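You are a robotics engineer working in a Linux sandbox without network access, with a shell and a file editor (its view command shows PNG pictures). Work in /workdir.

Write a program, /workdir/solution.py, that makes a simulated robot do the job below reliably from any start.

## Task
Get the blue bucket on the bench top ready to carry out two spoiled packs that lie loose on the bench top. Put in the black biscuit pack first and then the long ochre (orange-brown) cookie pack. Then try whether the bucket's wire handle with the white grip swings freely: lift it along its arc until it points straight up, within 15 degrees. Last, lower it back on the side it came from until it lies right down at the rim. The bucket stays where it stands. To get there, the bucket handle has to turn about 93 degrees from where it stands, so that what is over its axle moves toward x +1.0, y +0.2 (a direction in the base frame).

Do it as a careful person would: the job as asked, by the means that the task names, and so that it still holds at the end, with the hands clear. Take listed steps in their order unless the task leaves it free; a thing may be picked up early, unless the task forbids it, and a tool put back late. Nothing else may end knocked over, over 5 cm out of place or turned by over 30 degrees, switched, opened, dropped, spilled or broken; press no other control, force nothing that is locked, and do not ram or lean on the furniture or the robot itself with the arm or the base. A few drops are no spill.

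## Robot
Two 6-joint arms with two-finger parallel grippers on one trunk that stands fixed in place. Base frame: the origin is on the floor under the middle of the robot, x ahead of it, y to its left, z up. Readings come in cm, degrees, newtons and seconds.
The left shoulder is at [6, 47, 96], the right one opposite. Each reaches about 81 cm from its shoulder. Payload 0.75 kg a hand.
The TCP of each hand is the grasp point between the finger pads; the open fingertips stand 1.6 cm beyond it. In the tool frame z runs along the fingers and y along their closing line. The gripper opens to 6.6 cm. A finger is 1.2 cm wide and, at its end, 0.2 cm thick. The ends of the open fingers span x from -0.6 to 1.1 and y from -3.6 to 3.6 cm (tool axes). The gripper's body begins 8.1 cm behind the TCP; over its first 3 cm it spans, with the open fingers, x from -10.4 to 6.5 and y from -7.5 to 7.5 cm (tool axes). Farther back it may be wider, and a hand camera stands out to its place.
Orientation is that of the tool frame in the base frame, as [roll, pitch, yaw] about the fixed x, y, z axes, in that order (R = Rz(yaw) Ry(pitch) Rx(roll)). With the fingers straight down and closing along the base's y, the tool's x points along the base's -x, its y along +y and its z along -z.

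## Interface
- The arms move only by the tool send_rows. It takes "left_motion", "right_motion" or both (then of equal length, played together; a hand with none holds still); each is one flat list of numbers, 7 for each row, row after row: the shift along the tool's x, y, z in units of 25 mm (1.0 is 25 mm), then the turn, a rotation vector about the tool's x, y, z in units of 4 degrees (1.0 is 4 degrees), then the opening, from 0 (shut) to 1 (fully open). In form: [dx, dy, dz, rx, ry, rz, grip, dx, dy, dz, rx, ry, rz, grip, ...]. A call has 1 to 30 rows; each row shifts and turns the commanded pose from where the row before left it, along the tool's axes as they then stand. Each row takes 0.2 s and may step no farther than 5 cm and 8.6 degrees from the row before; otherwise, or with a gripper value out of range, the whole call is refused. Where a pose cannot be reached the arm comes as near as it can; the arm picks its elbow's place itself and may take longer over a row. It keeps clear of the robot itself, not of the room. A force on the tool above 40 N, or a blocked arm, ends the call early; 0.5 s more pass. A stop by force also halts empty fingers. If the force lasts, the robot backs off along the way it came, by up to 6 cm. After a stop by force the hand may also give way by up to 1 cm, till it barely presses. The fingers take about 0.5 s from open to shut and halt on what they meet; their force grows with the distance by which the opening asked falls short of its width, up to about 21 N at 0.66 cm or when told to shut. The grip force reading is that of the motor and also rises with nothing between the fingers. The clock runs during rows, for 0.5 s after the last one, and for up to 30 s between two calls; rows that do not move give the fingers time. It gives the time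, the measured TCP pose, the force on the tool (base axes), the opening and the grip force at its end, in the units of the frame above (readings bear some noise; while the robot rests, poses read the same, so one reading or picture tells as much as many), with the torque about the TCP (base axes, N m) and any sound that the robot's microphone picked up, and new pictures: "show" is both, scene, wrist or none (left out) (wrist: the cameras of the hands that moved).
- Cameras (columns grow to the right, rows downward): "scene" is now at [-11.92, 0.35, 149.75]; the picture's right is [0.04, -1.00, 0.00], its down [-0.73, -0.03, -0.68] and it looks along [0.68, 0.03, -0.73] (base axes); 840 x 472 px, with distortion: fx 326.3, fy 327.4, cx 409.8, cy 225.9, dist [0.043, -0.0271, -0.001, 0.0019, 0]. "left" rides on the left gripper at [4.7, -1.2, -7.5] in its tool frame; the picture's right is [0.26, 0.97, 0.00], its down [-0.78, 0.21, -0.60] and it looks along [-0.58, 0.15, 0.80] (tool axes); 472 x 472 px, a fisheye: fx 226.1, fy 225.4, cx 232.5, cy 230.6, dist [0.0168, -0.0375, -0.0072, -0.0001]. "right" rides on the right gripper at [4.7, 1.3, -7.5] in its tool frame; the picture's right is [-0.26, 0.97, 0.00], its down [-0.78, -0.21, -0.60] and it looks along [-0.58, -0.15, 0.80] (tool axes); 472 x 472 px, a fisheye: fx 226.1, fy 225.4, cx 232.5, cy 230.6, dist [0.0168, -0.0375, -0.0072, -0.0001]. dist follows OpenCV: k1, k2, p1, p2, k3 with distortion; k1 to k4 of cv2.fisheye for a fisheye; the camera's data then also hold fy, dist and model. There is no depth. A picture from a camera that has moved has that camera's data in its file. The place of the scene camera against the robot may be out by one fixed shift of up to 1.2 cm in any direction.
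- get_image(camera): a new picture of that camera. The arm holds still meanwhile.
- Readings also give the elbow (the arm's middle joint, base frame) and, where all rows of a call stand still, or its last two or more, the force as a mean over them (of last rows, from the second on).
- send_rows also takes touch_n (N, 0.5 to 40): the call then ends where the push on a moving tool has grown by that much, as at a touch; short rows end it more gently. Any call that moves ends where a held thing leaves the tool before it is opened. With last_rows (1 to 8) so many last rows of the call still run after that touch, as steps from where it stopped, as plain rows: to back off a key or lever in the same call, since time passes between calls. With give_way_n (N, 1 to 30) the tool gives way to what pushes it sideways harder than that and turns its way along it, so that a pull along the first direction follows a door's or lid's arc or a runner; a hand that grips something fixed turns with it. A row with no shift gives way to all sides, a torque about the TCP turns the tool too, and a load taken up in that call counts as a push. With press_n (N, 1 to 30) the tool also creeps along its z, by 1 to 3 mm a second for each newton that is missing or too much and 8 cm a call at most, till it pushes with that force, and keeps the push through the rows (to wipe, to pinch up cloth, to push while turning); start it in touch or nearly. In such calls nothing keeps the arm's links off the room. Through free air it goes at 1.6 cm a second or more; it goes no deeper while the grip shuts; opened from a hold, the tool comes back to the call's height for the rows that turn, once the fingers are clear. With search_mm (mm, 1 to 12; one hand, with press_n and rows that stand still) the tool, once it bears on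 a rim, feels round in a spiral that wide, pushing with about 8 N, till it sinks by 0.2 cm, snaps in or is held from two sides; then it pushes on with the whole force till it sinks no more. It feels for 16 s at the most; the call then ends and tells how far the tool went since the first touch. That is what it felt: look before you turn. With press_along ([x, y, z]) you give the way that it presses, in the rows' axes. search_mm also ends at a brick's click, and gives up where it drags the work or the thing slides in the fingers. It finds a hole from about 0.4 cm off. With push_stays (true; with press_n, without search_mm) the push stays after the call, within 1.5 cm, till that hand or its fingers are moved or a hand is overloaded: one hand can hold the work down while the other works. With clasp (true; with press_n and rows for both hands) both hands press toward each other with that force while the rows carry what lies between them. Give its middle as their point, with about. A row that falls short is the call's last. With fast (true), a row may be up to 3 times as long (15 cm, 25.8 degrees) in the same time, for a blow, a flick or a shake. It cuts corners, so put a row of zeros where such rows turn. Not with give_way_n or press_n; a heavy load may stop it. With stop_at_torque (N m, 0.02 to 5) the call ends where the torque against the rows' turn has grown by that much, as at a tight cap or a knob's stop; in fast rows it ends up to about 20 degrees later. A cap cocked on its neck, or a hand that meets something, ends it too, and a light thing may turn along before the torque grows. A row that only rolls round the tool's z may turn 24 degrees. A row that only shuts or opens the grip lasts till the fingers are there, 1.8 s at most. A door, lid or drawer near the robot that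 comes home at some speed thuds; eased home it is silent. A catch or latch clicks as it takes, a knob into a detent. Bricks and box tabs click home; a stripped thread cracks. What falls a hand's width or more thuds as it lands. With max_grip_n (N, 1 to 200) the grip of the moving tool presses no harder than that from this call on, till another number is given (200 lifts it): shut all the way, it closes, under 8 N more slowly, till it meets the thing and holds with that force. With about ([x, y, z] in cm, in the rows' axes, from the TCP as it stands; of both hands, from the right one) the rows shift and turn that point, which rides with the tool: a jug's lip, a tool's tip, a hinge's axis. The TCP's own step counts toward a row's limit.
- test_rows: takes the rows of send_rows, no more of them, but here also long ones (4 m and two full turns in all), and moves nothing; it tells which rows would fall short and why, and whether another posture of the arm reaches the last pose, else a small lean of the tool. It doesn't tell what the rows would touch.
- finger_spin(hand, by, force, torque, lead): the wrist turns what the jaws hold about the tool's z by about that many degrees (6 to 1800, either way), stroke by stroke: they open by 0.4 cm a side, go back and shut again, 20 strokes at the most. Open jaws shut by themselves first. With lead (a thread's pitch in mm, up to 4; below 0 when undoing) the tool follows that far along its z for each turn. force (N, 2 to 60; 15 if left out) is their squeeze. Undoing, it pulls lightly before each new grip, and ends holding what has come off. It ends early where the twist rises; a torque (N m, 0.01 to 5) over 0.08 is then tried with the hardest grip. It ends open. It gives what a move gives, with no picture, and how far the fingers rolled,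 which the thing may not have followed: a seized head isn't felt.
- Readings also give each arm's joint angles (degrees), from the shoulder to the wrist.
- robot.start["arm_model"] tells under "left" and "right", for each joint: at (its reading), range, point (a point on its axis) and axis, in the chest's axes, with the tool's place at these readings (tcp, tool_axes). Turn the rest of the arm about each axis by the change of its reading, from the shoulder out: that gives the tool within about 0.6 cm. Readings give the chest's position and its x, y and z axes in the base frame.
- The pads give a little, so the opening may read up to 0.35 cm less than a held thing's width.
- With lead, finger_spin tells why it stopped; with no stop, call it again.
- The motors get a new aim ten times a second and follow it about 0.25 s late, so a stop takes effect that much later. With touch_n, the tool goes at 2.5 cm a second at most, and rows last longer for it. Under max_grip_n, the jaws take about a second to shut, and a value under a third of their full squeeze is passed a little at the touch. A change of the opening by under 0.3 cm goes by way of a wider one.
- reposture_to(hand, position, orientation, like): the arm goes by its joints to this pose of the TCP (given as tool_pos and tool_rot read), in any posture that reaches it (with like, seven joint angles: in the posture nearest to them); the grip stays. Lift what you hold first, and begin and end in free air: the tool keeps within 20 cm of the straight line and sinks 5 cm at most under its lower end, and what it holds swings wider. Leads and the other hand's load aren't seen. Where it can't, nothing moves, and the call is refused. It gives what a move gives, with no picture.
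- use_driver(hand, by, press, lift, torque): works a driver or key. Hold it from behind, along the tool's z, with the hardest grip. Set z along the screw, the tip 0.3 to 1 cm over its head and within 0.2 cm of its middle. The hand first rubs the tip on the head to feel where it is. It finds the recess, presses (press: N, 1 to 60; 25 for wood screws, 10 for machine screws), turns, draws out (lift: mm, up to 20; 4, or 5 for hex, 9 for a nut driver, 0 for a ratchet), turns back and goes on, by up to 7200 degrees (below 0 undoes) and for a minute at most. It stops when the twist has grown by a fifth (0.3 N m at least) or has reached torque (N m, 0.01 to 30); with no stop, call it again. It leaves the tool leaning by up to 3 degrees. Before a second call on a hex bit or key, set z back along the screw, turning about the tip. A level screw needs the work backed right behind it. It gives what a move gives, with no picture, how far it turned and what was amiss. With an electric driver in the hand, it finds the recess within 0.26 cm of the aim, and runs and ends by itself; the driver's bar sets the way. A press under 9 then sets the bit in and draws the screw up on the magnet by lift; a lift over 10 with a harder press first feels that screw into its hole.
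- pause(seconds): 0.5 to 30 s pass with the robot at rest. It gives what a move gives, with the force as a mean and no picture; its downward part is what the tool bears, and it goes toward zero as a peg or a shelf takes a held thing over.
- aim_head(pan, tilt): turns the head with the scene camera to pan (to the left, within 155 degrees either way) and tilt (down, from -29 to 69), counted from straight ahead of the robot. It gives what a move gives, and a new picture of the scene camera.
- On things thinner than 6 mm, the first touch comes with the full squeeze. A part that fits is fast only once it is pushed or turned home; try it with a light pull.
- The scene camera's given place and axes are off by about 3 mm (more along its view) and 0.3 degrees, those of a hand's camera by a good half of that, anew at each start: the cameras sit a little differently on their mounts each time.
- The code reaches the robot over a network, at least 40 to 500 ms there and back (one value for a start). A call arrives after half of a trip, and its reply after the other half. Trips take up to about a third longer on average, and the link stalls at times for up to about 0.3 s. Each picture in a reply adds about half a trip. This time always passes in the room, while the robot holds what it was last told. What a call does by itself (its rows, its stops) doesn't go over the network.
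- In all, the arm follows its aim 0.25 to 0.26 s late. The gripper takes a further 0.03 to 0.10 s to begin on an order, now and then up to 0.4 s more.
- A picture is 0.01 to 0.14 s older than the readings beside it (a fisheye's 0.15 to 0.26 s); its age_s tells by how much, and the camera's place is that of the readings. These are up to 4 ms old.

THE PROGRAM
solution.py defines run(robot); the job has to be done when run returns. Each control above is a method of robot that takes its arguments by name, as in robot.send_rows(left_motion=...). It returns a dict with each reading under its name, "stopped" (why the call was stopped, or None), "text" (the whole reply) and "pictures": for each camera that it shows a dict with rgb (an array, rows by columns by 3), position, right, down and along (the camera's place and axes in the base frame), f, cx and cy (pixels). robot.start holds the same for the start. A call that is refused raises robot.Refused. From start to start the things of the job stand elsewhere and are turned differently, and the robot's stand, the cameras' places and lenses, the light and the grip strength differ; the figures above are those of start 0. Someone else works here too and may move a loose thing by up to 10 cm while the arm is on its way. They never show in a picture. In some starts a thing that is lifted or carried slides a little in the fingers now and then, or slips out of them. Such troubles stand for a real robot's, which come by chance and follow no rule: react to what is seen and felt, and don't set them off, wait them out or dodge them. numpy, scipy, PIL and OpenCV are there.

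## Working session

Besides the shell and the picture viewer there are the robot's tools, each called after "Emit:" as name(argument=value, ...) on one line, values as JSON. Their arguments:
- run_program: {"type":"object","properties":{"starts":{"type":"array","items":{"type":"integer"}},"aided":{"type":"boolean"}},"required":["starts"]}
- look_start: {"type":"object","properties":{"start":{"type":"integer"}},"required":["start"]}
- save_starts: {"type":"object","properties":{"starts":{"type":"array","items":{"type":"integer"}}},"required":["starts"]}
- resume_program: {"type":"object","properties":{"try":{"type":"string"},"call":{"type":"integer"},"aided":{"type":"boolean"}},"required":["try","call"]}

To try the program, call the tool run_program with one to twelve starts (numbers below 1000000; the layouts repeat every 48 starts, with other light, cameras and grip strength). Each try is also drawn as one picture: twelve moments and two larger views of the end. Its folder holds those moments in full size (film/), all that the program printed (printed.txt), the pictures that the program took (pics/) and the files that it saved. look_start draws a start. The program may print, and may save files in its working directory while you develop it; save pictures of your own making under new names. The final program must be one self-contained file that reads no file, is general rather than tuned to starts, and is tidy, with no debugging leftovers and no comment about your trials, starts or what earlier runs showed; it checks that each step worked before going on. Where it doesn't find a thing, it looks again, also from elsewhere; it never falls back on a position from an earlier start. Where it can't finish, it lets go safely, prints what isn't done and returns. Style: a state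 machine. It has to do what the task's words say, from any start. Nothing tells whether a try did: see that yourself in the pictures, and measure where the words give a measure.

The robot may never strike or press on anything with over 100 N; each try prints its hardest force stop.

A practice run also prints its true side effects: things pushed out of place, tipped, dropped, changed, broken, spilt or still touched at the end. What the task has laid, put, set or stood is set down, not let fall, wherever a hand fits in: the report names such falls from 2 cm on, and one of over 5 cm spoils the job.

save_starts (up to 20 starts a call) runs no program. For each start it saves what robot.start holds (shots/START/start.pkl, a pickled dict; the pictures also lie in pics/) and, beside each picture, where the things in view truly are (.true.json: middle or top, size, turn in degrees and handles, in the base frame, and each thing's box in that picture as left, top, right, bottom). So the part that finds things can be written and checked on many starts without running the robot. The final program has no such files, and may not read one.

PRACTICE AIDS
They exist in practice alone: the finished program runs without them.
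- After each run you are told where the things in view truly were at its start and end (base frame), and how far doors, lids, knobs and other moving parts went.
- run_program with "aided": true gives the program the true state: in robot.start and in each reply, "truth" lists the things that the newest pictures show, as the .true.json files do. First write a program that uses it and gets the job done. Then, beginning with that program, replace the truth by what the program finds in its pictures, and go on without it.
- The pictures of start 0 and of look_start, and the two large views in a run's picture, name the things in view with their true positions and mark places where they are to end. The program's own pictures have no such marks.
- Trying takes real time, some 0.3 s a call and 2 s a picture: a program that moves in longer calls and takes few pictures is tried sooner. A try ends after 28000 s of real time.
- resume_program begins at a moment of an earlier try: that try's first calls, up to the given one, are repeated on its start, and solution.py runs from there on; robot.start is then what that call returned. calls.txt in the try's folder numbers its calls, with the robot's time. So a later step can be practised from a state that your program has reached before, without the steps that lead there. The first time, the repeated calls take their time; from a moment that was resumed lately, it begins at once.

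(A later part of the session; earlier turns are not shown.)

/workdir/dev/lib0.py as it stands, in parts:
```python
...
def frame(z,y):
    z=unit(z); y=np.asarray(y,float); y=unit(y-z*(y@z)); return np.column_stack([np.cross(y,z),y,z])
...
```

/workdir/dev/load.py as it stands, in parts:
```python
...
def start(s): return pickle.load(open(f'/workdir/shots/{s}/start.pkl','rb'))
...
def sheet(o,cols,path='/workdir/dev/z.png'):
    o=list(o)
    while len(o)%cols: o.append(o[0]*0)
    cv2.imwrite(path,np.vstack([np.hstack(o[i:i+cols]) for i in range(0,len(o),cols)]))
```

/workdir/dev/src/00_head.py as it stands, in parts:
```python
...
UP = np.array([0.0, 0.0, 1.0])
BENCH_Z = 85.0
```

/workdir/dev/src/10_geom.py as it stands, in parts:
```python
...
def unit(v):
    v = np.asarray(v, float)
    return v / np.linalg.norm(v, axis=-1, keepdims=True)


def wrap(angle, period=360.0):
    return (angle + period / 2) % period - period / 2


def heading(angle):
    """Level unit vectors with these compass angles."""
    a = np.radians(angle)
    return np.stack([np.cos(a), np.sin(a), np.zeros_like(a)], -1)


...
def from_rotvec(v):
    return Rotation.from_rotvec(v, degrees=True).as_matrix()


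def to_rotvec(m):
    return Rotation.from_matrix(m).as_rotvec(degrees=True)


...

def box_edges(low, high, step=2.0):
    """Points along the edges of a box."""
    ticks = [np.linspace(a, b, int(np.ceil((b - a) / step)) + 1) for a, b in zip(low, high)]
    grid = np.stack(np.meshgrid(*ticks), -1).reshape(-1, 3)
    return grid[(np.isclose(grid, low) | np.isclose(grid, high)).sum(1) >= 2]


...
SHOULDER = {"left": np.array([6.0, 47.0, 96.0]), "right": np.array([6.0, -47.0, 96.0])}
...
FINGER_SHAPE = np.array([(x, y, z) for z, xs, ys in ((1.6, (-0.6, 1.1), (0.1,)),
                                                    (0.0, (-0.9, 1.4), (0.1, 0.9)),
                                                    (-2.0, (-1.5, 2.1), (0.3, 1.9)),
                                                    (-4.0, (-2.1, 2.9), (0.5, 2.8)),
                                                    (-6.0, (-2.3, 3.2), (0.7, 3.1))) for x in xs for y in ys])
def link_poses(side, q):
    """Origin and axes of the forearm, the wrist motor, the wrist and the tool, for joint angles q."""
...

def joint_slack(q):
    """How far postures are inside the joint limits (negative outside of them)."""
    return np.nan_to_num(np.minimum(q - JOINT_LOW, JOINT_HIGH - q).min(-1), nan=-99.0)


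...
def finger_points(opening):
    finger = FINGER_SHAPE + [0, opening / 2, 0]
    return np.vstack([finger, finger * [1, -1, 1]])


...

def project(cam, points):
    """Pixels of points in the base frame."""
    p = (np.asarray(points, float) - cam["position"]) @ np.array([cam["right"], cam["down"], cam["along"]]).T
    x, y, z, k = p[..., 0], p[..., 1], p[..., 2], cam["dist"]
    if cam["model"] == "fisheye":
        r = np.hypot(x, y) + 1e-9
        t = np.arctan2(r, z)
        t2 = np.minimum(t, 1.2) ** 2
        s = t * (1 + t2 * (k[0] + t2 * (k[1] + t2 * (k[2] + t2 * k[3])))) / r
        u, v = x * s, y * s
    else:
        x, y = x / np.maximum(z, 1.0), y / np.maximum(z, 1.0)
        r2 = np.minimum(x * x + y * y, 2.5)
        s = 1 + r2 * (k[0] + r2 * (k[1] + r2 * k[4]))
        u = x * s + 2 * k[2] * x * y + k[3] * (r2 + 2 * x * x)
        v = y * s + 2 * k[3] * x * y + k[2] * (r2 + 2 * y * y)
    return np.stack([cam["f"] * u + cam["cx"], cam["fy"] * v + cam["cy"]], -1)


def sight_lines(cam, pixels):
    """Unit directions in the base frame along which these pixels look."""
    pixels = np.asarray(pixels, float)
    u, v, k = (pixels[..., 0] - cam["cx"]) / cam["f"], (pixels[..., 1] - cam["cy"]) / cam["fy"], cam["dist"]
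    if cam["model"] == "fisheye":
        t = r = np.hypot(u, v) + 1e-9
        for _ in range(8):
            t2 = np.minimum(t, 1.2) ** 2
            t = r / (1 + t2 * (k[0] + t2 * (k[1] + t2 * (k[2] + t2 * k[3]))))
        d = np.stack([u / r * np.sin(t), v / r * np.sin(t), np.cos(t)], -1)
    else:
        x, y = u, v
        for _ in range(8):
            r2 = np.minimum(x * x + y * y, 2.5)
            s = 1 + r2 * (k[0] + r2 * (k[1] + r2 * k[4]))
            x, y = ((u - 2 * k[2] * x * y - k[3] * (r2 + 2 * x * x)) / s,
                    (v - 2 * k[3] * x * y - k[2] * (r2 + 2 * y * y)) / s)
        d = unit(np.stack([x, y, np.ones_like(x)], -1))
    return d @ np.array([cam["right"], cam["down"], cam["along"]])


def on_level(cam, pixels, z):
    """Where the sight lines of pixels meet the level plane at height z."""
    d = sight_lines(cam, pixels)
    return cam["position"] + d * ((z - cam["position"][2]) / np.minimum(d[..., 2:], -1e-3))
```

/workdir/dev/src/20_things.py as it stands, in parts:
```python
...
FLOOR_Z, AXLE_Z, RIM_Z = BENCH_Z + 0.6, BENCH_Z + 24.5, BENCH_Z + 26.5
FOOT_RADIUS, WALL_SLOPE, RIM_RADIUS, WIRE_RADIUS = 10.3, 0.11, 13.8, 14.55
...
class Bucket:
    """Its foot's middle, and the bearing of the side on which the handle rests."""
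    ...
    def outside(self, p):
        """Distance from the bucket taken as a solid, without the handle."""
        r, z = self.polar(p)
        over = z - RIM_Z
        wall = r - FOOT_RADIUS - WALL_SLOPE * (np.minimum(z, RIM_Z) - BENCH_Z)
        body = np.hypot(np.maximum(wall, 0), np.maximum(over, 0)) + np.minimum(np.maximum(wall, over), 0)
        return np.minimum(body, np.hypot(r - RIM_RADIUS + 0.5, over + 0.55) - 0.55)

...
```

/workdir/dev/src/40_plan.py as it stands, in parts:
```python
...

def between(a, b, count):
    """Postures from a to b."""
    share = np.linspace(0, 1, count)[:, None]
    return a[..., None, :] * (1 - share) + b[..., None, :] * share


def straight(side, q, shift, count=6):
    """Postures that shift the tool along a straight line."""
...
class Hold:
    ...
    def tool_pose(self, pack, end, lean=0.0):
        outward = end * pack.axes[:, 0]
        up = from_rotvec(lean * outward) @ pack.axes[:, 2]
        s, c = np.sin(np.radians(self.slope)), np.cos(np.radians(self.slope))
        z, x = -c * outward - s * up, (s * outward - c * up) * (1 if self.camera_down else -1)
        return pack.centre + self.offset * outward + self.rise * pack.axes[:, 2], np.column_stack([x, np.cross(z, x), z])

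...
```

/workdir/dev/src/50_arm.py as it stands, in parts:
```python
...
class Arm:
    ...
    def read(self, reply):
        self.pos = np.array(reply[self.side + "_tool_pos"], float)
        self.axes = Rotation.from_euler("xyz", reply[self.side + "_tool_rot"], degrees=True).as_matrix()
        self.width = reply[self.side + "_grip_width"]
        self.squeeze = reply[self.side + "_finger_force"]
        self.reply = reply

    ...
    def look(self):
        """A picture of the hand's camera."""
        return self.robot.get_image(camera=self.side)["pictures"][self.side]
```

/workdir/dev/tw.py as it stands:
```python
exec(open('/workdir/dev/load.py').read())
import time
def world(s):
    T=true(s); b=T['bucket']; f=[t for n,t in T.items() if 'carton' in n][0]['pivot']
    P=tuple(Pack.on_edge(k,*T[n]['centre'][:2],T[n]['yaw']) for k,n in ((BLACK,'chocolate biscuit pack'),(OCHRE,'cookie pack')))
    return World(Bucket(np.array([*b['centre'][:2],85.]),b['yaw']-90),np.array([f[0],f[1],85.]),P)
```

View /workdir/dev/z.png

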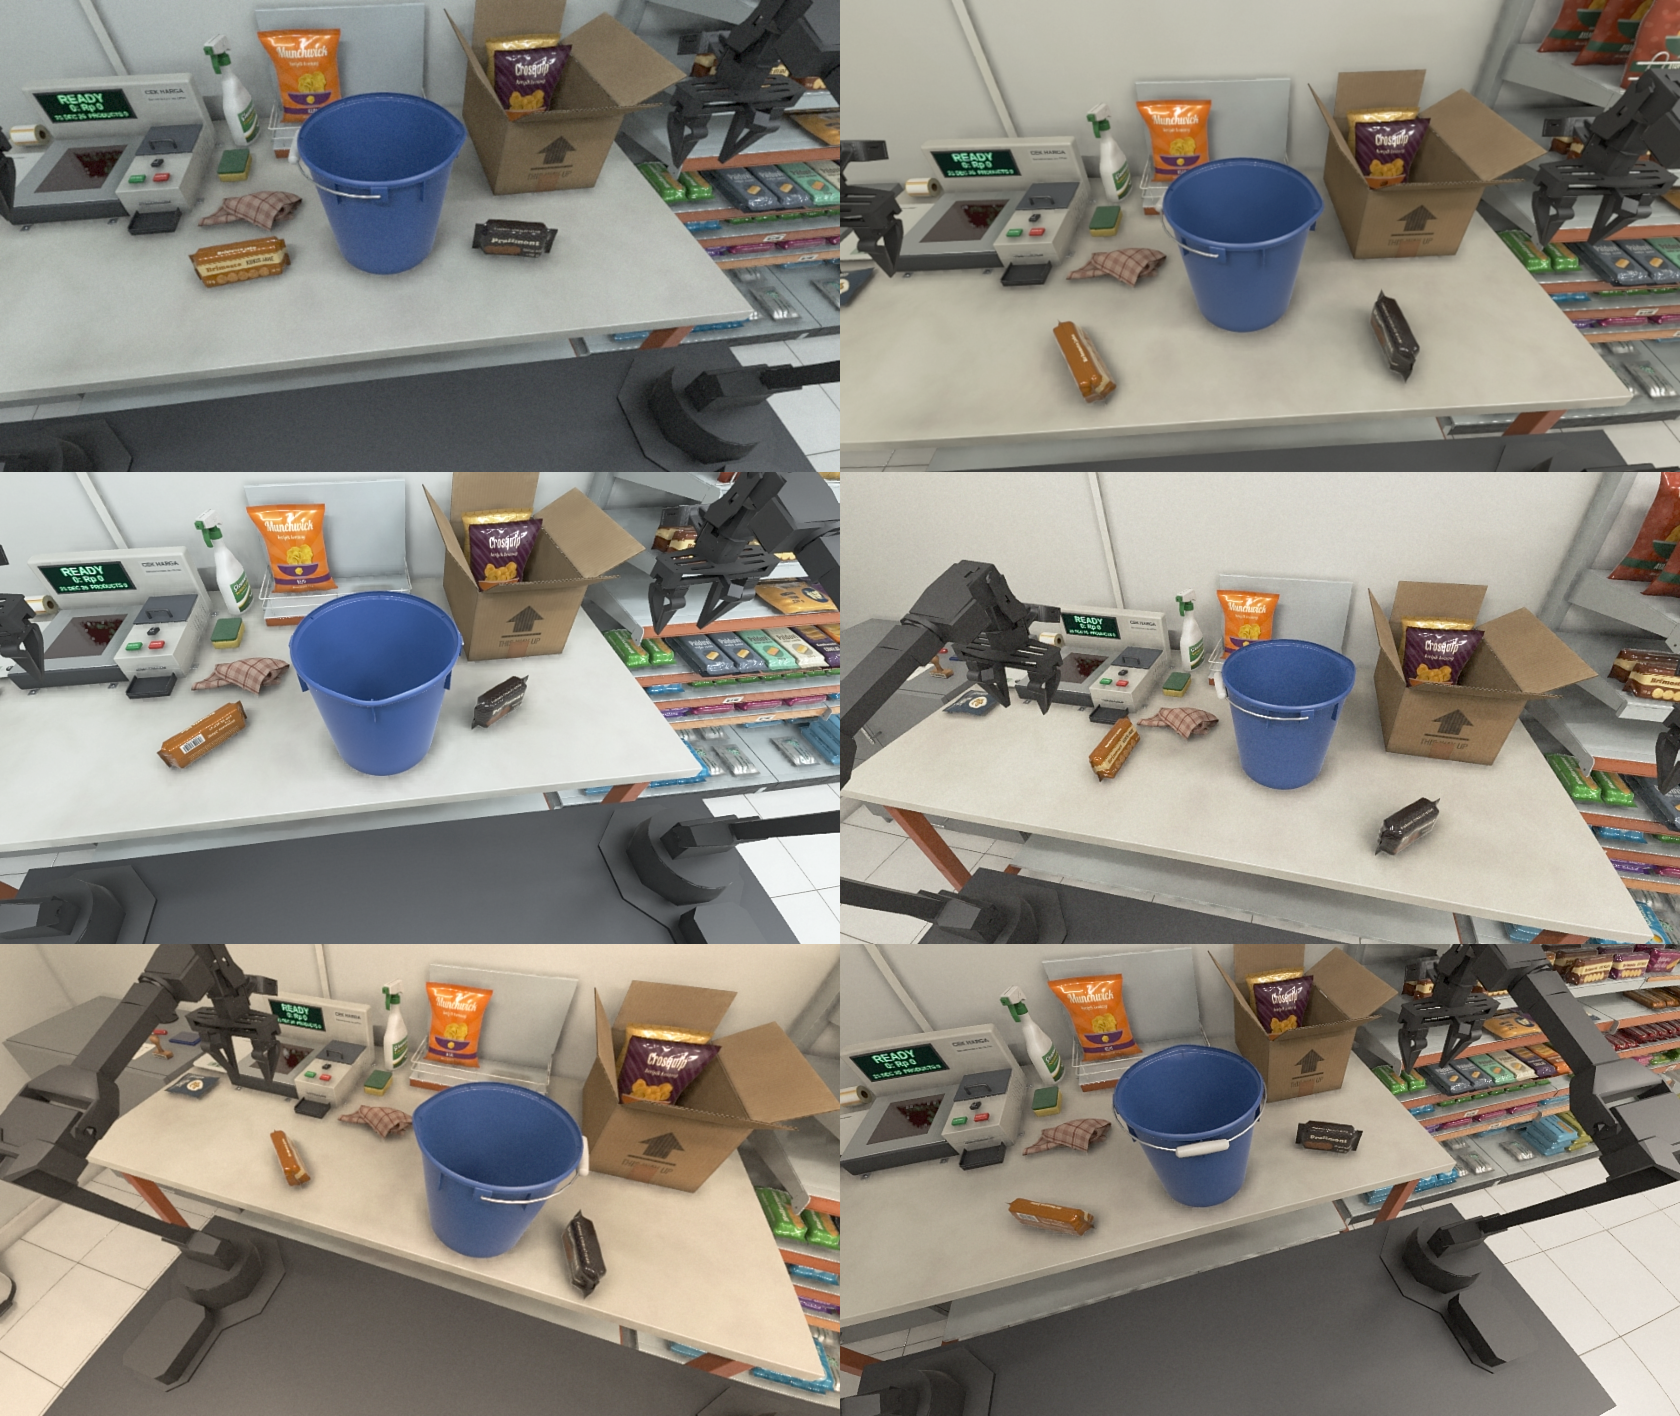

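```bash
cd /workdir; cat runs/013_start5/pics/005_left.json; echo; python3 - <<'E'
exec(open('/workdir/dev/t2.py').read())
D=pickle.load(open('dev/tmp.pkl','rb'))
o=[big(D[s][0][k]['cam'],1.2) for s,k in ((11,0),(11,4),(11,13),(20,2),(20,14),(20,18),(5,2),(5,12),(5,18))]
sheet(o,3)
print(D[11][0][0]['cam'].keys())
for s in range(0,36,4):
    st=start(s); 
    for side in ('left','right'):
        c=st['pictures'][side]; R=Rotation.from_euler('xyz',st[side+'_tool_rot'],degrees=True).as_matrix()
        print(s,side,(np.array(c['position'])-st[side+'_tool_pos'])@R, np.array(c['along'])@R, c['f'],c['cx'],c['cy'],c['rgb'].shape,end=' | ')
    print(st['pictures']['scene']['position'],st['head pan, tilt'] if 'head pan, tilt' in st else '')
print(st.keys())
E
```

```text
{"position": [18.29, 15.93, 131.1], "right": [-0.7928, 0.4597, -0.4002], "down": [0.5735, 0.7849, -0.2345], "along": [0.2063, -0.4154, -0.8859], "f": 226.1, "cx": 232.5, "cy": 230.6, "fy": 225.4, "dist": [0.0168, -0.0375, -0.0072, -0.0001], "model": "fisheye", "age_s": 0.186}
dict_keys(['position', 'right', 'down', 'along', 'f', 'cx', 'cy', 'fy', 'dist', 'model', 'age_s', 'rgb'])
0 left [ 4.77 -1.28 -7.54] [-0.58  0.15  0.8 ] 226.1 232.5 230.6 (472, 472, 3) | 0 right [ 4.76  1.24 -7.58] [-0.58 -0.15  0.8 ] 226.1 232.5 230.6 (472, 472, 3) | [-11.92   0.35 149.75] [2.3, 47.0]
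4 left [ 4.77 -1.28 -7.55] [-0.58  0.15  0.8 ] 226.1 232.5 230.6 (472, 472, 3) | 4 right [ 4.74  1.26 -7.54] [-0.58 -0.15  0.8 ] 226.1 232.5 230.6 (472, 472, 3) | [-12.04   2.24 150.  ] [14.5, 45.4]
8 left [ 4.67 -1.24 -7.52] [-0.58  0.15  0.8 ] 226.1 232.5 230.6 (472, 472, 3) | 8 right [ 4.67  1.25 -7.53] [-0.58 -0.15  0.8 ] 226.1 232.5 230.6 (472, 472, 3) | [-11.34   0.83 150.8 ] [5.1, 40.3]
12 left [ 4.66 -1.21 -7.54] [-0.58  0.15  0.8 ] 226.1 232.5 230.6 (472, 472, 3) | 12 right [ 4.71  1.22 -7.55] [-0.58 -0.15  0.8 ] 226.1 232.5 230.6 (472, 472, 3) | [-11.35   1.26 150.87] [7.7, 39.9]
16 left [ 4.84 -1.21 -7.51] [-0.58  0.15  0.8 ] 226.1 232.5 230.6 (472, 472, 3) | 16 right [ 4.71  1.29 -7.56] [-0.58 -0.15  0.8 ] 226.1 232.5 230.6 (472, 472, 3) | [-10.97   0.79 151.62] [4.7, 35.5]
20 left [ 4.69 -1.32 -7.5 ] [-0.58  0.15  0.8 ] 226.1 232.5 230.6 (472, 472, 3) | 20 right [ 4.73  1.2  -7.55] [-0.58 -0.15  0.8 ] 226.1 232.5 230.6 (472, 472, 3) | [-11.91  -0.3  149.76] [-2.0, 46.9]
24 left [ 4.69 -1.28 -7.53] [-0.58  0.15  0.8 ] 226.1 232.5 230.6 (472, 472, 3) | 24 right [ 4.7   1.21 -7.53] [-0.58 -0.15  0.8 ] 226.1 232.5 230.6 (472, 472, 3) | [-11.84   0.85 149.93] [5.4, 45.8]
28 left [ 4.71 -1.2  -7.56] [-0.58  0.15  0.8 ] 226.1 232.5 230.6 (472, 472, 3) | 28 right [ 4.69  1.32 -7.53] [-0.58 -0.15  0.8 ] 226.1 232.5 230.6 (472, 472, 3) | [-11.78   1.54 150.18] [9.8, 44.2]
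32 left [ 4.74 -1.2  -7.52] [-0.58  0.15  0.8 ] 226.1 232.5 230.6 (472, 472, 3) | 32 right [ 4.71  1.27 -7.53] [-0.58 -0.15  0.8 ] 226.1 232.5 230.6 (472, 472, 3) | [-12.31  -0.31 149.19] [-2.1, 50.8]
dict_keys(['stopped', 'text', 't', 'left_tool_pos', 'left_tool_rot', 'left_wrist_force', 'left_wrist_torque', 'left_grip_width', 'left_finger_force', 'left_joint angles', 'left_elbow', 'right_tool_pos', 'right_tool_rot', 'right_wrist_force', 'right_wrist_torque', 'right_grip_width', 'right_finger_force', 'right_joint angles', 'right_elbow', 'chest position', 'chest axes', 'head pan, tilt', 'pictures', 'arm_model'])
```

View /workdir/dev/z.png

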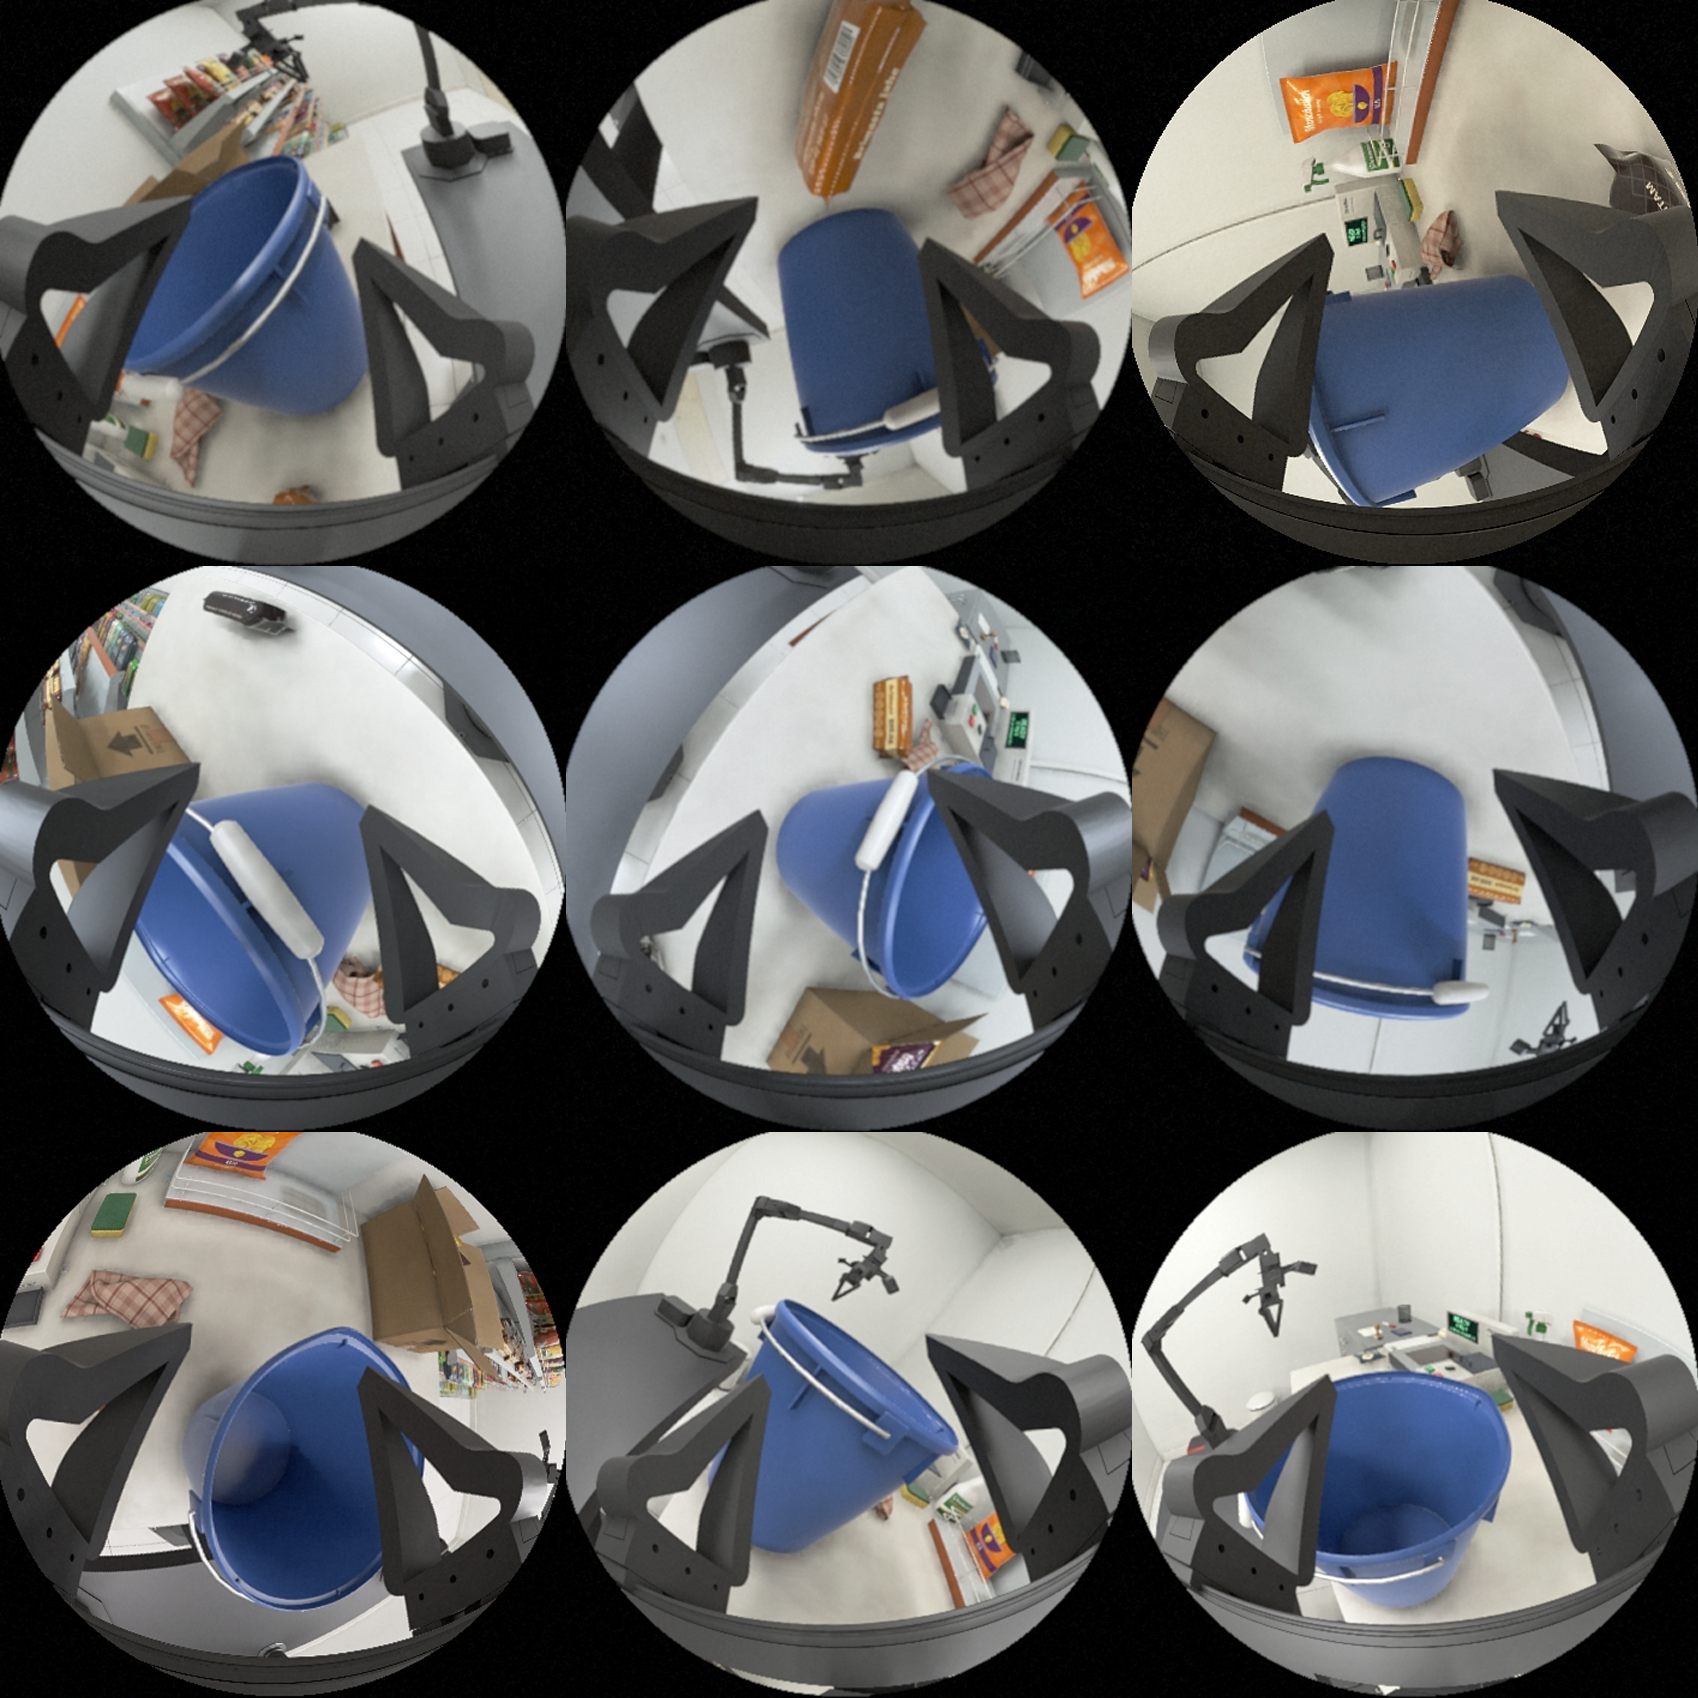

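```bash
cd /workdir; cp -r dev/src dev/src_old; cat > dev/src/30_see.py <<'E'


# ---------------------------------------------------------------- pictures

def disc(radius):
    return cv2.getStructuringElement(cv2.MORPH_ELLIPSE, (2 * radius + 1, 2 * radius + 1))


def sample(image, pixels):
    coordinates = [pixels[..., 1], pixels[..., 0]]
    if image.ndim == 2:
        return map_coordinates(image, coordinates, order=1, mode="nearest")
    return np.stack([map_coordinates(image[..., k], coordinates, order=1, mode="nearest") for k in range(3)], -1)


def fingers_in_picture(cam, opening):
    """The pixels of a hand's camera, given in the tool frame, that show the gripper or lie outside the lens."""
    rows, columns = np.indices(cam["rgb"].shape[:2])
    hidden = (np.hypot(rows - cam["cy"], columns - cam["cx"]) > 0.98 * cam["f"]).astype(np.uint8)
    finger = finger_points(opening)[:len(FINGER_SHAPE)]
    edges = between(finger[:, None], finger[None], 7).reshape(-1, 3)
    for part in (edges, edges * [1, -1, 1]):
        for depth in np.arange(-6.0, 1.0):
            piece = part[(part[:, 2] >= depth - 0.1) & (part[:, 2] <= depth + 1.7)]
            cv2.fillConvexPoly(hidden, cv2.convexHull(project(cam, piece).astype(np.int32)), 1)
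    hidden[sight_lines(cam, np.dstack([columns, rows]))[..., 2] < 0.08] = 1
    return cv2.dilate(hidden, disc(5)) > 0


@dataclass(frozen=True, eq=False)
class View:
    """A picture with its white-balanced colours and the pixels that show no scene.

    A hand's view also has the arm's posture as it was read, and its camera is given in the tool frame.
    """
    name: str
    cam: dict
    colour: np.ndarray
    hidden: np.ndarray
    posture: np.ndarray = None

    @classmethod
    def of(cls, name, cam, hidden, posture=None):
        rgb = cv2.GaussianBlur(cam["rgb"].astype(np.float32), (0, 0), 0.8)
        level = rgb.mean(-1)
        pale = (np.ptp(rgb, axis=-1) < 0.3 * level) & (level > 70) & (rgb.max(-1) < 245) & ~hidden
        white = np.median(rgb[pale] / level[pale][:, None], 0) if pale.sum() > 3000 else 1.0
        return cls(name, cam, rgb / np.float32(white), hidden, posture)

    @classmethod
    def of_scene(cls, cam):
        hidden = np.ones(cam["rgb"].shape[:2], bool)
        hidden[2:-2, 2:-2] = False
        return cls.of("scene", cam, hidden)

    @classmethod
    def of_hand(cls, side, cam, posture, opening):
        pos, axes = tool_pose(side, posture)
        cam = placed(cam, (cam["position"] - pos) @ axes, axes.T)
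        return cls.of(side, cam, fingers_in_picture(cam, opening), posture)

    def shows(self, pixels):
        return sample(self.hidden.astype(np.float32), pixels) == 0


def silhouette(cam, points):
    """The pixels whose sight lines meet the convex hull of the points, about."""
    local = (points - cam["position"]) @ camera_axes(cam).T
    depth = np.maximum(local[:, 2:], 0.2 * np.linalg.norm(local, axis=1, keepdims=True))
    hull = cv2.convexHull((local[:, :2] / depth).astype(np.float32))[:, 0]
    corners = unit(np.column_stack([hull, np.ones(len(hull))]))
    rays = between(corners, np.roll(corners, -1, 0), 12).reshape(-1, 3) @ camera_axes(cam)
    mask = np.zeros(cam["rgb"].shape[:2], np.uint8)
    return cv2.fillPoly(mask, [np.round(project(cam, cam["position"] + 50 * rays)).astype(np.int32)], 1)


def blobs_within(mask, region, least=25):
    """The blobs of a mask that lie mostly in a region."""
    count, labels = cv2.connectedComponents(mask.astype(np.uint8))
    size, within = (np.bincount(labels.ravel(), w, count) for w in (None, (region > 0).ravel()))
    return (mask > 0) & ((size >= least) & (within > 0.6 * size))[labels]


def blue_mask(view):
    red, green, blue = np.moveaxis(view.colour, -1, 0)
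    mask = (blue - red > 0.11 * (blue + red + 25)) & (blue > 1.1 * green) & ~view.hidden
    return cv2.morphologyEx(mask.astype(np.uint8), cv2.MORPH_OPEN, disc(1))


def tangent_planes(view, mask, count=120):
    """Normals of planes through the camera that touch a blob from outside, where nothing hides its edge."""
    if mask.sum() < 500:
        return np.zeros((0, 3))
    contours = cv2.findContours(mask.astype(np.uint8), cv2.RETR_EXTERNAL, cv2.CHAIN_APPROX_NONE)[0]
    pixels = np.vstack([c[:, 0] for c in contours]).astype(float)
    outward = np.vstack([np.roll(c[:, 0], -3, 0) - np.roll(c[:, 0], 3, 0) for c in contours])[:, ::-1] * [-1, 1]
    outward = outward / (np.linalg.norm(outward, axis=1, keepdims=True) + 1e-9)
    across = sample(view.colour, pixels[:, None] + outward[:, None] * np.arange(-3, 3.1, 0.5)[:, None])
    inner, outer = across[:, :1], across[:, -1:]
    share = ((across - outer) * (inner - outer)).sum(-1) / (((inner - outer) ** 2).sum(-1) + 1e-3)
    edge = pixels + outward * np.clip(0.5 * np.clip(share, 0, 1).sum(1) - 3.25, -2, 2)[:, None]
    rays = sight_lines(view.cam, edge)
    middle = unit(rays.mean(0))
    first = unit(np.cross(middle, view.cam["right"]))
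    ways = heading(np.arange(count) * 360 / count)[:, :2] @ np.array([first, np.cross(middle, first)])
    spread = (rays / np.maximum(rays @ middle, 0.1)[:, None]) @ ways.T
    return unit(ways - spread.max(0)[:, None] * middle)[view.shows(pixels + 2.5 * outward)[spread.argmax(0)]]


def bucket_outline(yaw):
    """Points on the foot, on the rim with its spout, and on the ribs and lugs under the rim, from the foot's middle."""
    around = np.arange(0, 360, 3.0)
    out = heading(yaw + around)
    rim = (RIM_RADIUS - 0.43 + 0.93 * np.exp(-((around - 180) / 15.5) ** 2))[:, None] * out + (RIM_Z - BENCH_Z) * UP
    bead = [(0.45, -1.05), (0.45, -0.5), (0.39, -0.25), (0.22, -0.06), (0.0, 0.0), (-0.25, -0.08)]
    ribs = 13.4 * heading(yaw + np.array([45, 135, -45, -135])) + 20.8 * UP
    lugs = 14.0 * heading(yaw + np.array([84, 96, -84, -96])) + 22.7 * UP
    rings = [FOOT_RADIUS * out + 0.2 * UP] + [rim + r * out + z * UP for r, z in bead]
    return np.vstack(rings + [ribs, lugs])


def in_sight(view, cam, bucket, points):
    """Whether points outside the bucket are in the picture and not behind the bucket."""
    back = unit(cam["position"] - points)[..., None, :] * np.arange(1.5, 32, 1.5)[:, None]
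    return (bucket.outside(points[..., None, :] + back).min(-1) > 0.15) & view.shows(project(cam, points))


def wire_contrast(view, cam, points, tangents, radius):
    """How clearly (0 to 1) a thin rod stands out from both its sides at each of these points."""
    middle = project(cam, points)
    across = project(cam, points + unit(np.cross(tangents, points - cam["position"]))) - middle
    scale = np.linalg.norm(across, axis=-1, keepdims=True)
    best = 0.0
    for shift in (-0.15, 0.0, 0.15):
        left, centre, right = (sample(view.colour, middle + across * (shift + k * (radius + 0.1 + 1.5 / scale)))
                               for k in (-1, 0, 1))
        agreed = np.minimum((centre - left) * np.sign(centre - right), (centre - right) * np.sign(centre - left))
        best = np.maximum(best, np.maximum(agreed, 0).max(-1))
    return np.clip(best / 30, 0, 1)
E
python3 - <<'E'
import re
p='/workdir/dev/src/10_geom.py'; s=open(p).read()
s=s.replace('''def project(cam, points):
    """Pixels of points in the base frame."""
    p = (np.asarray(points, float) - cam["position"]) @ np.array([cam["right"], cam["down"], cam["along"]]).T
''','''def camera_axes(cam):
    return np.array([cam["right"], cam["down"], cam["along"]])


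def placed(cam, position, rotation):
    """The camera at another place, and turned."""
    return dict(cam, position=position, **{key: rotation @ cam[key] for key in ("right", "down", "along")})


def project(cam, points):
    """The pixels of points."""
    p = (np.asarray(points, float) - cam["position"]) @ camera_axes(cam).T
''')
s=s.replace('''    return d @ np.array([cam["right"], cam["down"], cam["along"]])''','''    return d @ camera_axes(cam)''')
s=s.replace('"""Unit directions in the base frame along which these pixels look."""','"""Unit directions along which these pixels look."""')
s=s.replace('''def box_edges(''','''def between(a, b, count):
    """Evenly spaced vectors from a to b."""
    share = np.linspace(0, 1, count)[:, None]
    return a[..., None, :] * (1 - share) + b[..., None, :] * share


def box_edges(''')
s=s.replace('''def joint_slack(q):''','''def joint_errors(side, q, errors):
    """How far the joints truly stand from their readings: six offsets, and the sag of the shoulder and the elbow."""
    (elbow, _), _, _, (pos, axes) = link_poses(side, q)
    palm, out = pos - 10 * axes[..., 2], heading(q[..., 0])
    sag = np.zeros(np.shape(q))
    sag[..., 1] = errors[6] * ((palm - SHOULDER[side]) * out).sum(-1) / 60
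    sag[..., 2] = errors[7] * ((palm - elbow) * out).sum(-1) / 40
    return errors[:6] + sag


def joint_slack(q):''')
open(p,'w').write(s)
p='/workdir/dev/src/40_plan.py'; s=open(p).read()
s=s.replace('''def between(a, b, count):
    """Postures from a to b."""
    share = np.linspace(0, 1, count)[:, None]
    return a[..., None, :] * (1 - share) + b[..., None, :] * share


''','')
open(p,'w').write(s)
E
cat > dev/src/35_survey.py <<'E'


# ---------------------------------------------------------------- the bucket as the yardstick

class Survey:
    """A Kalman filter over the bucket's place and the errors of the cameras and joints.

    Each picture of the bucket's outline tells where its camera truly is. The bucket's turn is voted on apart.
    """
    FOOT, SCENE = slice(0, 2), slice(2, 8)
    JOINTS = {"left": slice(8, 16), "right": slice(22, 30)}
    MOUNT = {"left": slice(16, 22), "right": slice(30, 36)}
    ARM_SPREAD = [1.6, 1.4, 1.6, 4.0, 2.0, 2.5, 0.5, 1.0] + [0.12] * 6
    VIEW_SPREAD = np.repeat([0.05, 0.1], 3)
    YAWS = np.arange(0.0, 360.0)

    def __init__(self):
        self.state = np.zeros(36)
        self.cov = np.diag(np.array([1, 1] + [0.7] * 3 + [0.25] * 3 + 2 * self.ARM_SPREAD) ** 2)
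        self.votes = np.zeros(360)

    @property
    def bucket(self):
        return Bucket(np.append(self.state[self.FOOT], BENCH_Z), self.YAWS[self.votes.argmax()])

    def pose(self, view, state):
        """Where a view's camera truly is, and the rotation that takes its given axes into the base frame."""
        if view.name == "scene":
            error = state[self.SCENE]
            return view.cam["position"] + error[:3], from_rotvec(error[3:])
        error, q = state[self.MOUNT[view.name]], view.posture
        pos, axes = tool_pose(view.name, q + joint_errors(view.name, q, state[self.JOINTS[view.name]]))
        return pos + axes @ (view.cam["position"] + error[:3]), axes @ from_rotvec(error[3:])

    def camera(self, view):
        return placed(view.cam, *self.pose(view, self.state))

    def restart(self, view):
        """Forget the bucket's place, and start from the largest blue blob over the bench in a scene view."""
        _, _, stats, middles = cv2.connectedComponentsWithStats(cv2.morphologyEx(blue_mask(view), cv2.MORPH_CLOSE, disc(2)))
        places = on_level(self.camera(view), middles[1:], BENCH_Z + 16)
        areas = stats[1:, cv2.CC_STAT_AREA] * (np.abs(places[:, 1]) < 50)
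        if areas.max(initial=0) < 2000:
            return False
        self.state[self.FOOT] = places[areas.argmax(), :2]
        self.cov[self.FOOT, :] = self.cov[:, self.FOOT] = 0
        self.cov[self.FOOT, self.FOOT] = 16 * np.eye(2)
        self.votes[:] = 0
        return self.add(view)

    def add(self, view):
        """Take in a picture of the bucket; false if it doesn't show the bucket where that is thought to be."""
        position, rotation = self.pose(view, self.state)

        def seen_from(state):
            p, r = self.pose(view, state)
            return np.concatenate([p - np.append(state[self.FOOT], BENCH_Z), to_rotvec(r @ rotation.T)])

        def overhang(z, outline):
            return (unit(outline - z[:3]) @ from_rotvec(z[3:]) @ rotation @ planes.T).max(0) * view.cam["f"]

        def residuals(w, scale):
            r = overhang(expected + root @ w, outline) / scale
            return np.concatenate([0.4 * np.sign(r) * np.sqrt(np.log1p(r * r)), w])

        z = expected = seen_from(self.state)
        slope = np.array([seen_from(self.state + 0.01 * step) - expected for step in np.eye(36)]).T / 0.01
        spread = slope @ self.cov @ slope.T + np.diag(self.VIEW_SPREAD ** 2)
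        root, blue, outline = np.linalg.cholesky(spread), blue_mask(view), bucket_outline(self.bucket.yaw)
        foot, w = self.bucket.foot, np.zeros(6)
        for scale, margin in ((8.0, 25), (2.0, 6), (0.7, 6)):
            cam = placed(view.cam, foot + z[:3], from_rotvec(z[3:]) @ rotation)
            planes = tangent_planes(view, blobs_within(blue, cv2.dilate(silhouette(cam, foot + outline), disc(margin))))
            if len(planes) < 50:
                return False
            fit = least_squares(residuals, w, args=(scale,), max_nfev=20)
            w, z = fit.x, expected + root @ fit.x
            if scale < 8:
                misfit = [np.log1p(overhang(z, bucket_outline(yaw)) ** 2).sum() for yaw in self.YAWS[::4]]
                votes = -0.1 * np.interp(self.YAWS, self.YAWS[::4], misfit, period=360)
                votes += self.wire_votes(view, placed(view.cam, foot + z[:3], from_rotvec(z[3:]) @ rotation))
                outline = bucket_outline(self.YAWS[(self.votes + votes).argmax()])
        self.last = np.abs(overhang(z, outline)), w
        if (np.abs(overhang(z, outline)) < 1.2).mean() < 0.6 or w @ w > 30:
            return False
        gain = self.cov @ slope.T @ np.linalg.inv(spread)
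        self.state = self.state + gain @ (z - expected)
        self.cov = self.cov - gain @ (spread - root @ np.linalg.inv(fit.jac.T @ fit.jac) @ root.T) @ gain.T
        self.votes += votes
        return True

    def wire_votes(self, view, cam):
        """For each turn of the bucket, how well the resting wire and its grip agree with the picture."""
        bucket, out = self.bucket, heading(self.YAWS)
        votes, along = np.zeros(360), np.abs(wrap(self.YAWS[:, None] - self.YAWS))
        for radius, drop, span in ((0.2, 0.1, (70, 89)), (0.2, 0.45, (18, 70)), (0.9, 0.75, (-1, 15))):
            points = bucket.axle + WIRE_RADIUS * out - drop * UP
            shown = wire_contrast(view, cam, points, np.cross(UP, out), radius) - 0.5
            votes += 0.3 * ((along > span[0]) & (along <= span[1])) @ (shown * in_sight(view, cam, bucket, points))
        return votes
E
cat > dev/t5.py <<'E'
exec(open('/workdir/dev/tw.py').read())
E=[]
for s in range(36):
    W=world(s); v=View.of_scene(start(s)['pictures']['scene']); S=Survey(); t=time.time(); ok=S.restart(v); b=S.bucket
    o=np.sort(S.votes[np.abs(wrap(S.YAWS-b.yaw))>10])[-1]
    print(s,ok,b.foot[:2]-W.bucket.foot[:2],'yaw',W.bucket.yaw,wrap(b.yaw-W.bucket.yaw),'lead',round(S.votes.max()-o,1),'inl',(S.last[0]<1.2).mean().round(2),S.state[2:8],round(time.time()-t,2))
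E
python3 dev/t5.py
```

```text
0 True [-1.32  0.59] yaw -171.0 -1.0 lead 0.9 inl 0.88 [ 0.08  0.02 -0.29 -0.04  0.08 -0.  ] 0.28
1 True [ 0.6 -0.5] yaw 85.0 1.0 lead 5.4 inl 0.96 [ 0.07  0.   -0.44 -0.09  0.08  0.01] 0.21
2 True [ 0.12 -0.67] yaw 76.0 1.0 lead 3.8 inl 0.94 [ 0.04 -0.    0.3   0.02 -0.    0.01] 0.21
3 True [-0.68  0.18] yaw -185.0 1.0 lead 1.5 inl 0.88 [ 0.07 -0.01  0.08 -0.05  0.01  0.  ] 0.2
4 True [-0.77  0.87] yaw -269.0 2.0 lead 3.4 inl 0.96 [ 0.04 -0.03  0.08 -0.06  0.01  0.01] 0.2
5 True [0.86 0.21] yaw -179.0 -1.0 lead 2.4 inl 0.88 [ 0.08  0.01  0.02 -0.02  0.05 -0.  ] 0.2
6 True [ 0.54 -0.11] yaw 69.0 3.0 lead 2.7 inl 0.97 [ 0.04 -0.01 -0.06 -0.04  0.07 -0.01] 0.2
7 True [-1.32  0.15] yaw 72.0 3.0 lead 3.4 inl 0.96 [ 0.02 -0.01  0.16  0.09  0.02  0.01] 0.2
8 True [ 1.04 -0.03] yaw -261.0 2.0 lead 5.1 inl 0.95 [ 0.03 -0.01 -0.07 -0.02  0.05  0.01] 0.21
9 True [-0.63  0.39] yaw 77.0 2.0 lead 3.4 inl 0.96 [ 0.05 -0.   -0.28 -0.04  0.07  0.  ] 0.2
10 True [-0.81 -0.73] yaw -253.0 1.0 lead 5.2 inl 0.92 [ 0.07 -0.03 -0.24 -0.03  0.08  0.02] 0.21
11 True [ 0.24 -0.54] yaw 89.0 3.0 lead 4.0 inl 1.0 [ 0.02  0.    0.14 -0.    0.04  0.02] 0.21
12 True [-0.31 -0.39] yaw 22.0 -5.0 lead 0.8 inl 0.97 [ 0.05 -0.02 -0.56  0.02  0.1  -0.01] 0.26
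13 True [-1.02  0.33] yaw -17.0 -4.0 lead 1.0 inl 0.92 [ 0.04 -0.03 -0.43 -0.08  0.07 -0.  ] 0.26
14 True [0.32 0.23] yaw -6.0 -1.0 lead 1.1 inl 0.88 [ 0.05  0.01  0.14  0.03  0.02 -0.  ] 0.2
15 True [-0.83  0.05] yaw 24.0 -25.0 lead 0.5 inl 0.96 [ 0.03 -0.01  0.11  0.01  0.   -0.01] 0.31
16 True [0.32 1.21] yaw -104.0 -2.0 lead 5.1 inl 1.0 [ 0.01  0.    0.   -0.05  0.04 -0.  ] 0.19
17 True [0.53 0.27] yaw -265.0 5.0 lead 5.7 inl 0.99 [0.03 0.01 0.23 0.02 0.03 0.02] 0.2
18 True [-1.11 -0.35] yaw -92.0 -1.0 lead 4.2 inl 0.88 [ 0.03 -0.    0.08  0.02  0.02 -0.02] 0.2
19 True [-0.73 -0.98] yaw 87.0 0.0 lead 4.5 inl 0.96 [ 0.01 -0.01 -0.19 -0.04  0.08  0.01] 0.27
20 True [-0.62 -0.05] yaw -182.0 1.0 lead 2.3 inl 0.87 [ 0.1  -0.01 -0.62 -0.01  0.12  0.  ] 0.19
21 True [-0.16  0.67] yaw -27.0 -3.0 lead 0.9 inl 0.89 [ 0.01 -0.01 -0.28 -0.01  0.07  0.  ] 0.18
22 True [-0.44 -0.15] yaw -249.0 2.0 lead 5.0 inl 0.97 [ 0.03 -0.01 -0.5  -0.06  0.1   0.01] 0.19
23 True [ 0.49 -0.43] yaw -81.0 0.0 lead 4.5 inl 0.96 [ 0.09  0.01 -0.52  0.04  0.1  -0.01] 0.19
24 True [-1.61 -0.3 ] yaw 26.0 -12.0 lead 0.6 inl 1.0 [ 0.07 -0.01 -0.41 -0.07  0.09 -0.  ] 0.21
25 True [-0.82 -0.85] yaw -180.0 11.0 lead 0.4 inl 0.92 [ 0.04  0.    0.34  0.01  0.01 -0.  ] 0.2
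26 True [ 0.68 -0.13] yaw -76.0 -1.0 lead 3.1 inl 0.94 [-0.01 -0.01  0.37 -0.13 -0.02 -0.01] 0.19
27 True [0.49 0.12] yaw -88.0 -1.0 lead 4.9 inl 0.95 [ 0.06 -0.02  0.13 -0.06  0.04 -0.02] 0.22
28 True [0.67 0.9 ] yaw 80.0 2.0 lead 3.6 inl 0.93 [ 0.04  0.    0.23 -0.01  0.04  0.01] 0.2
29 True [-0.55  0.43] yaw 22.0 -8.0 lead 0.2 inl 0.94 [0.03 0.   0.18 0.01 0.   0.  ] 0.19
30 True [-0.65 -0.39] yaw 6.0 4.0 lead 0.6 inl 0.97 [ 0.07 -0.   -0.36 -0.06  0.08  0.  ] 0.21
31 True [-1.48  0.21] yaw 10.0 0.0 lead 1.3 inl 0.95 [ 0.05 -0.01 -0.31 -0.06  0.07 -0.  ] 0.19
32 True [-0.25  1.03] yaw 25.0 5.0 lead 0.8 inl 0.88 [ 0.07  0.02  0.21 -0.06  0.04  0.  ] 0.2
33 True [-1.33 -0.78] yaw -183.0 12.0 lead 0.7 inl 0.82 [ 0.1   0.01 -0.26 -0.04  0.06  0.01] 0.19
34 True [-0.6   0.14] yaw -3.0 -14.0 lead 0.7 inl 0.9 [ 0.02 -0.02  0.14 -0.03  0.   -0.  ] 0.19
35 True [-1.24 -0.26] yaw 78.0 2.0 lead 4.2 inl 0.98 [ 0.03 -0.01 -0.11 -0.04  0.06  0.01] 0.19
```

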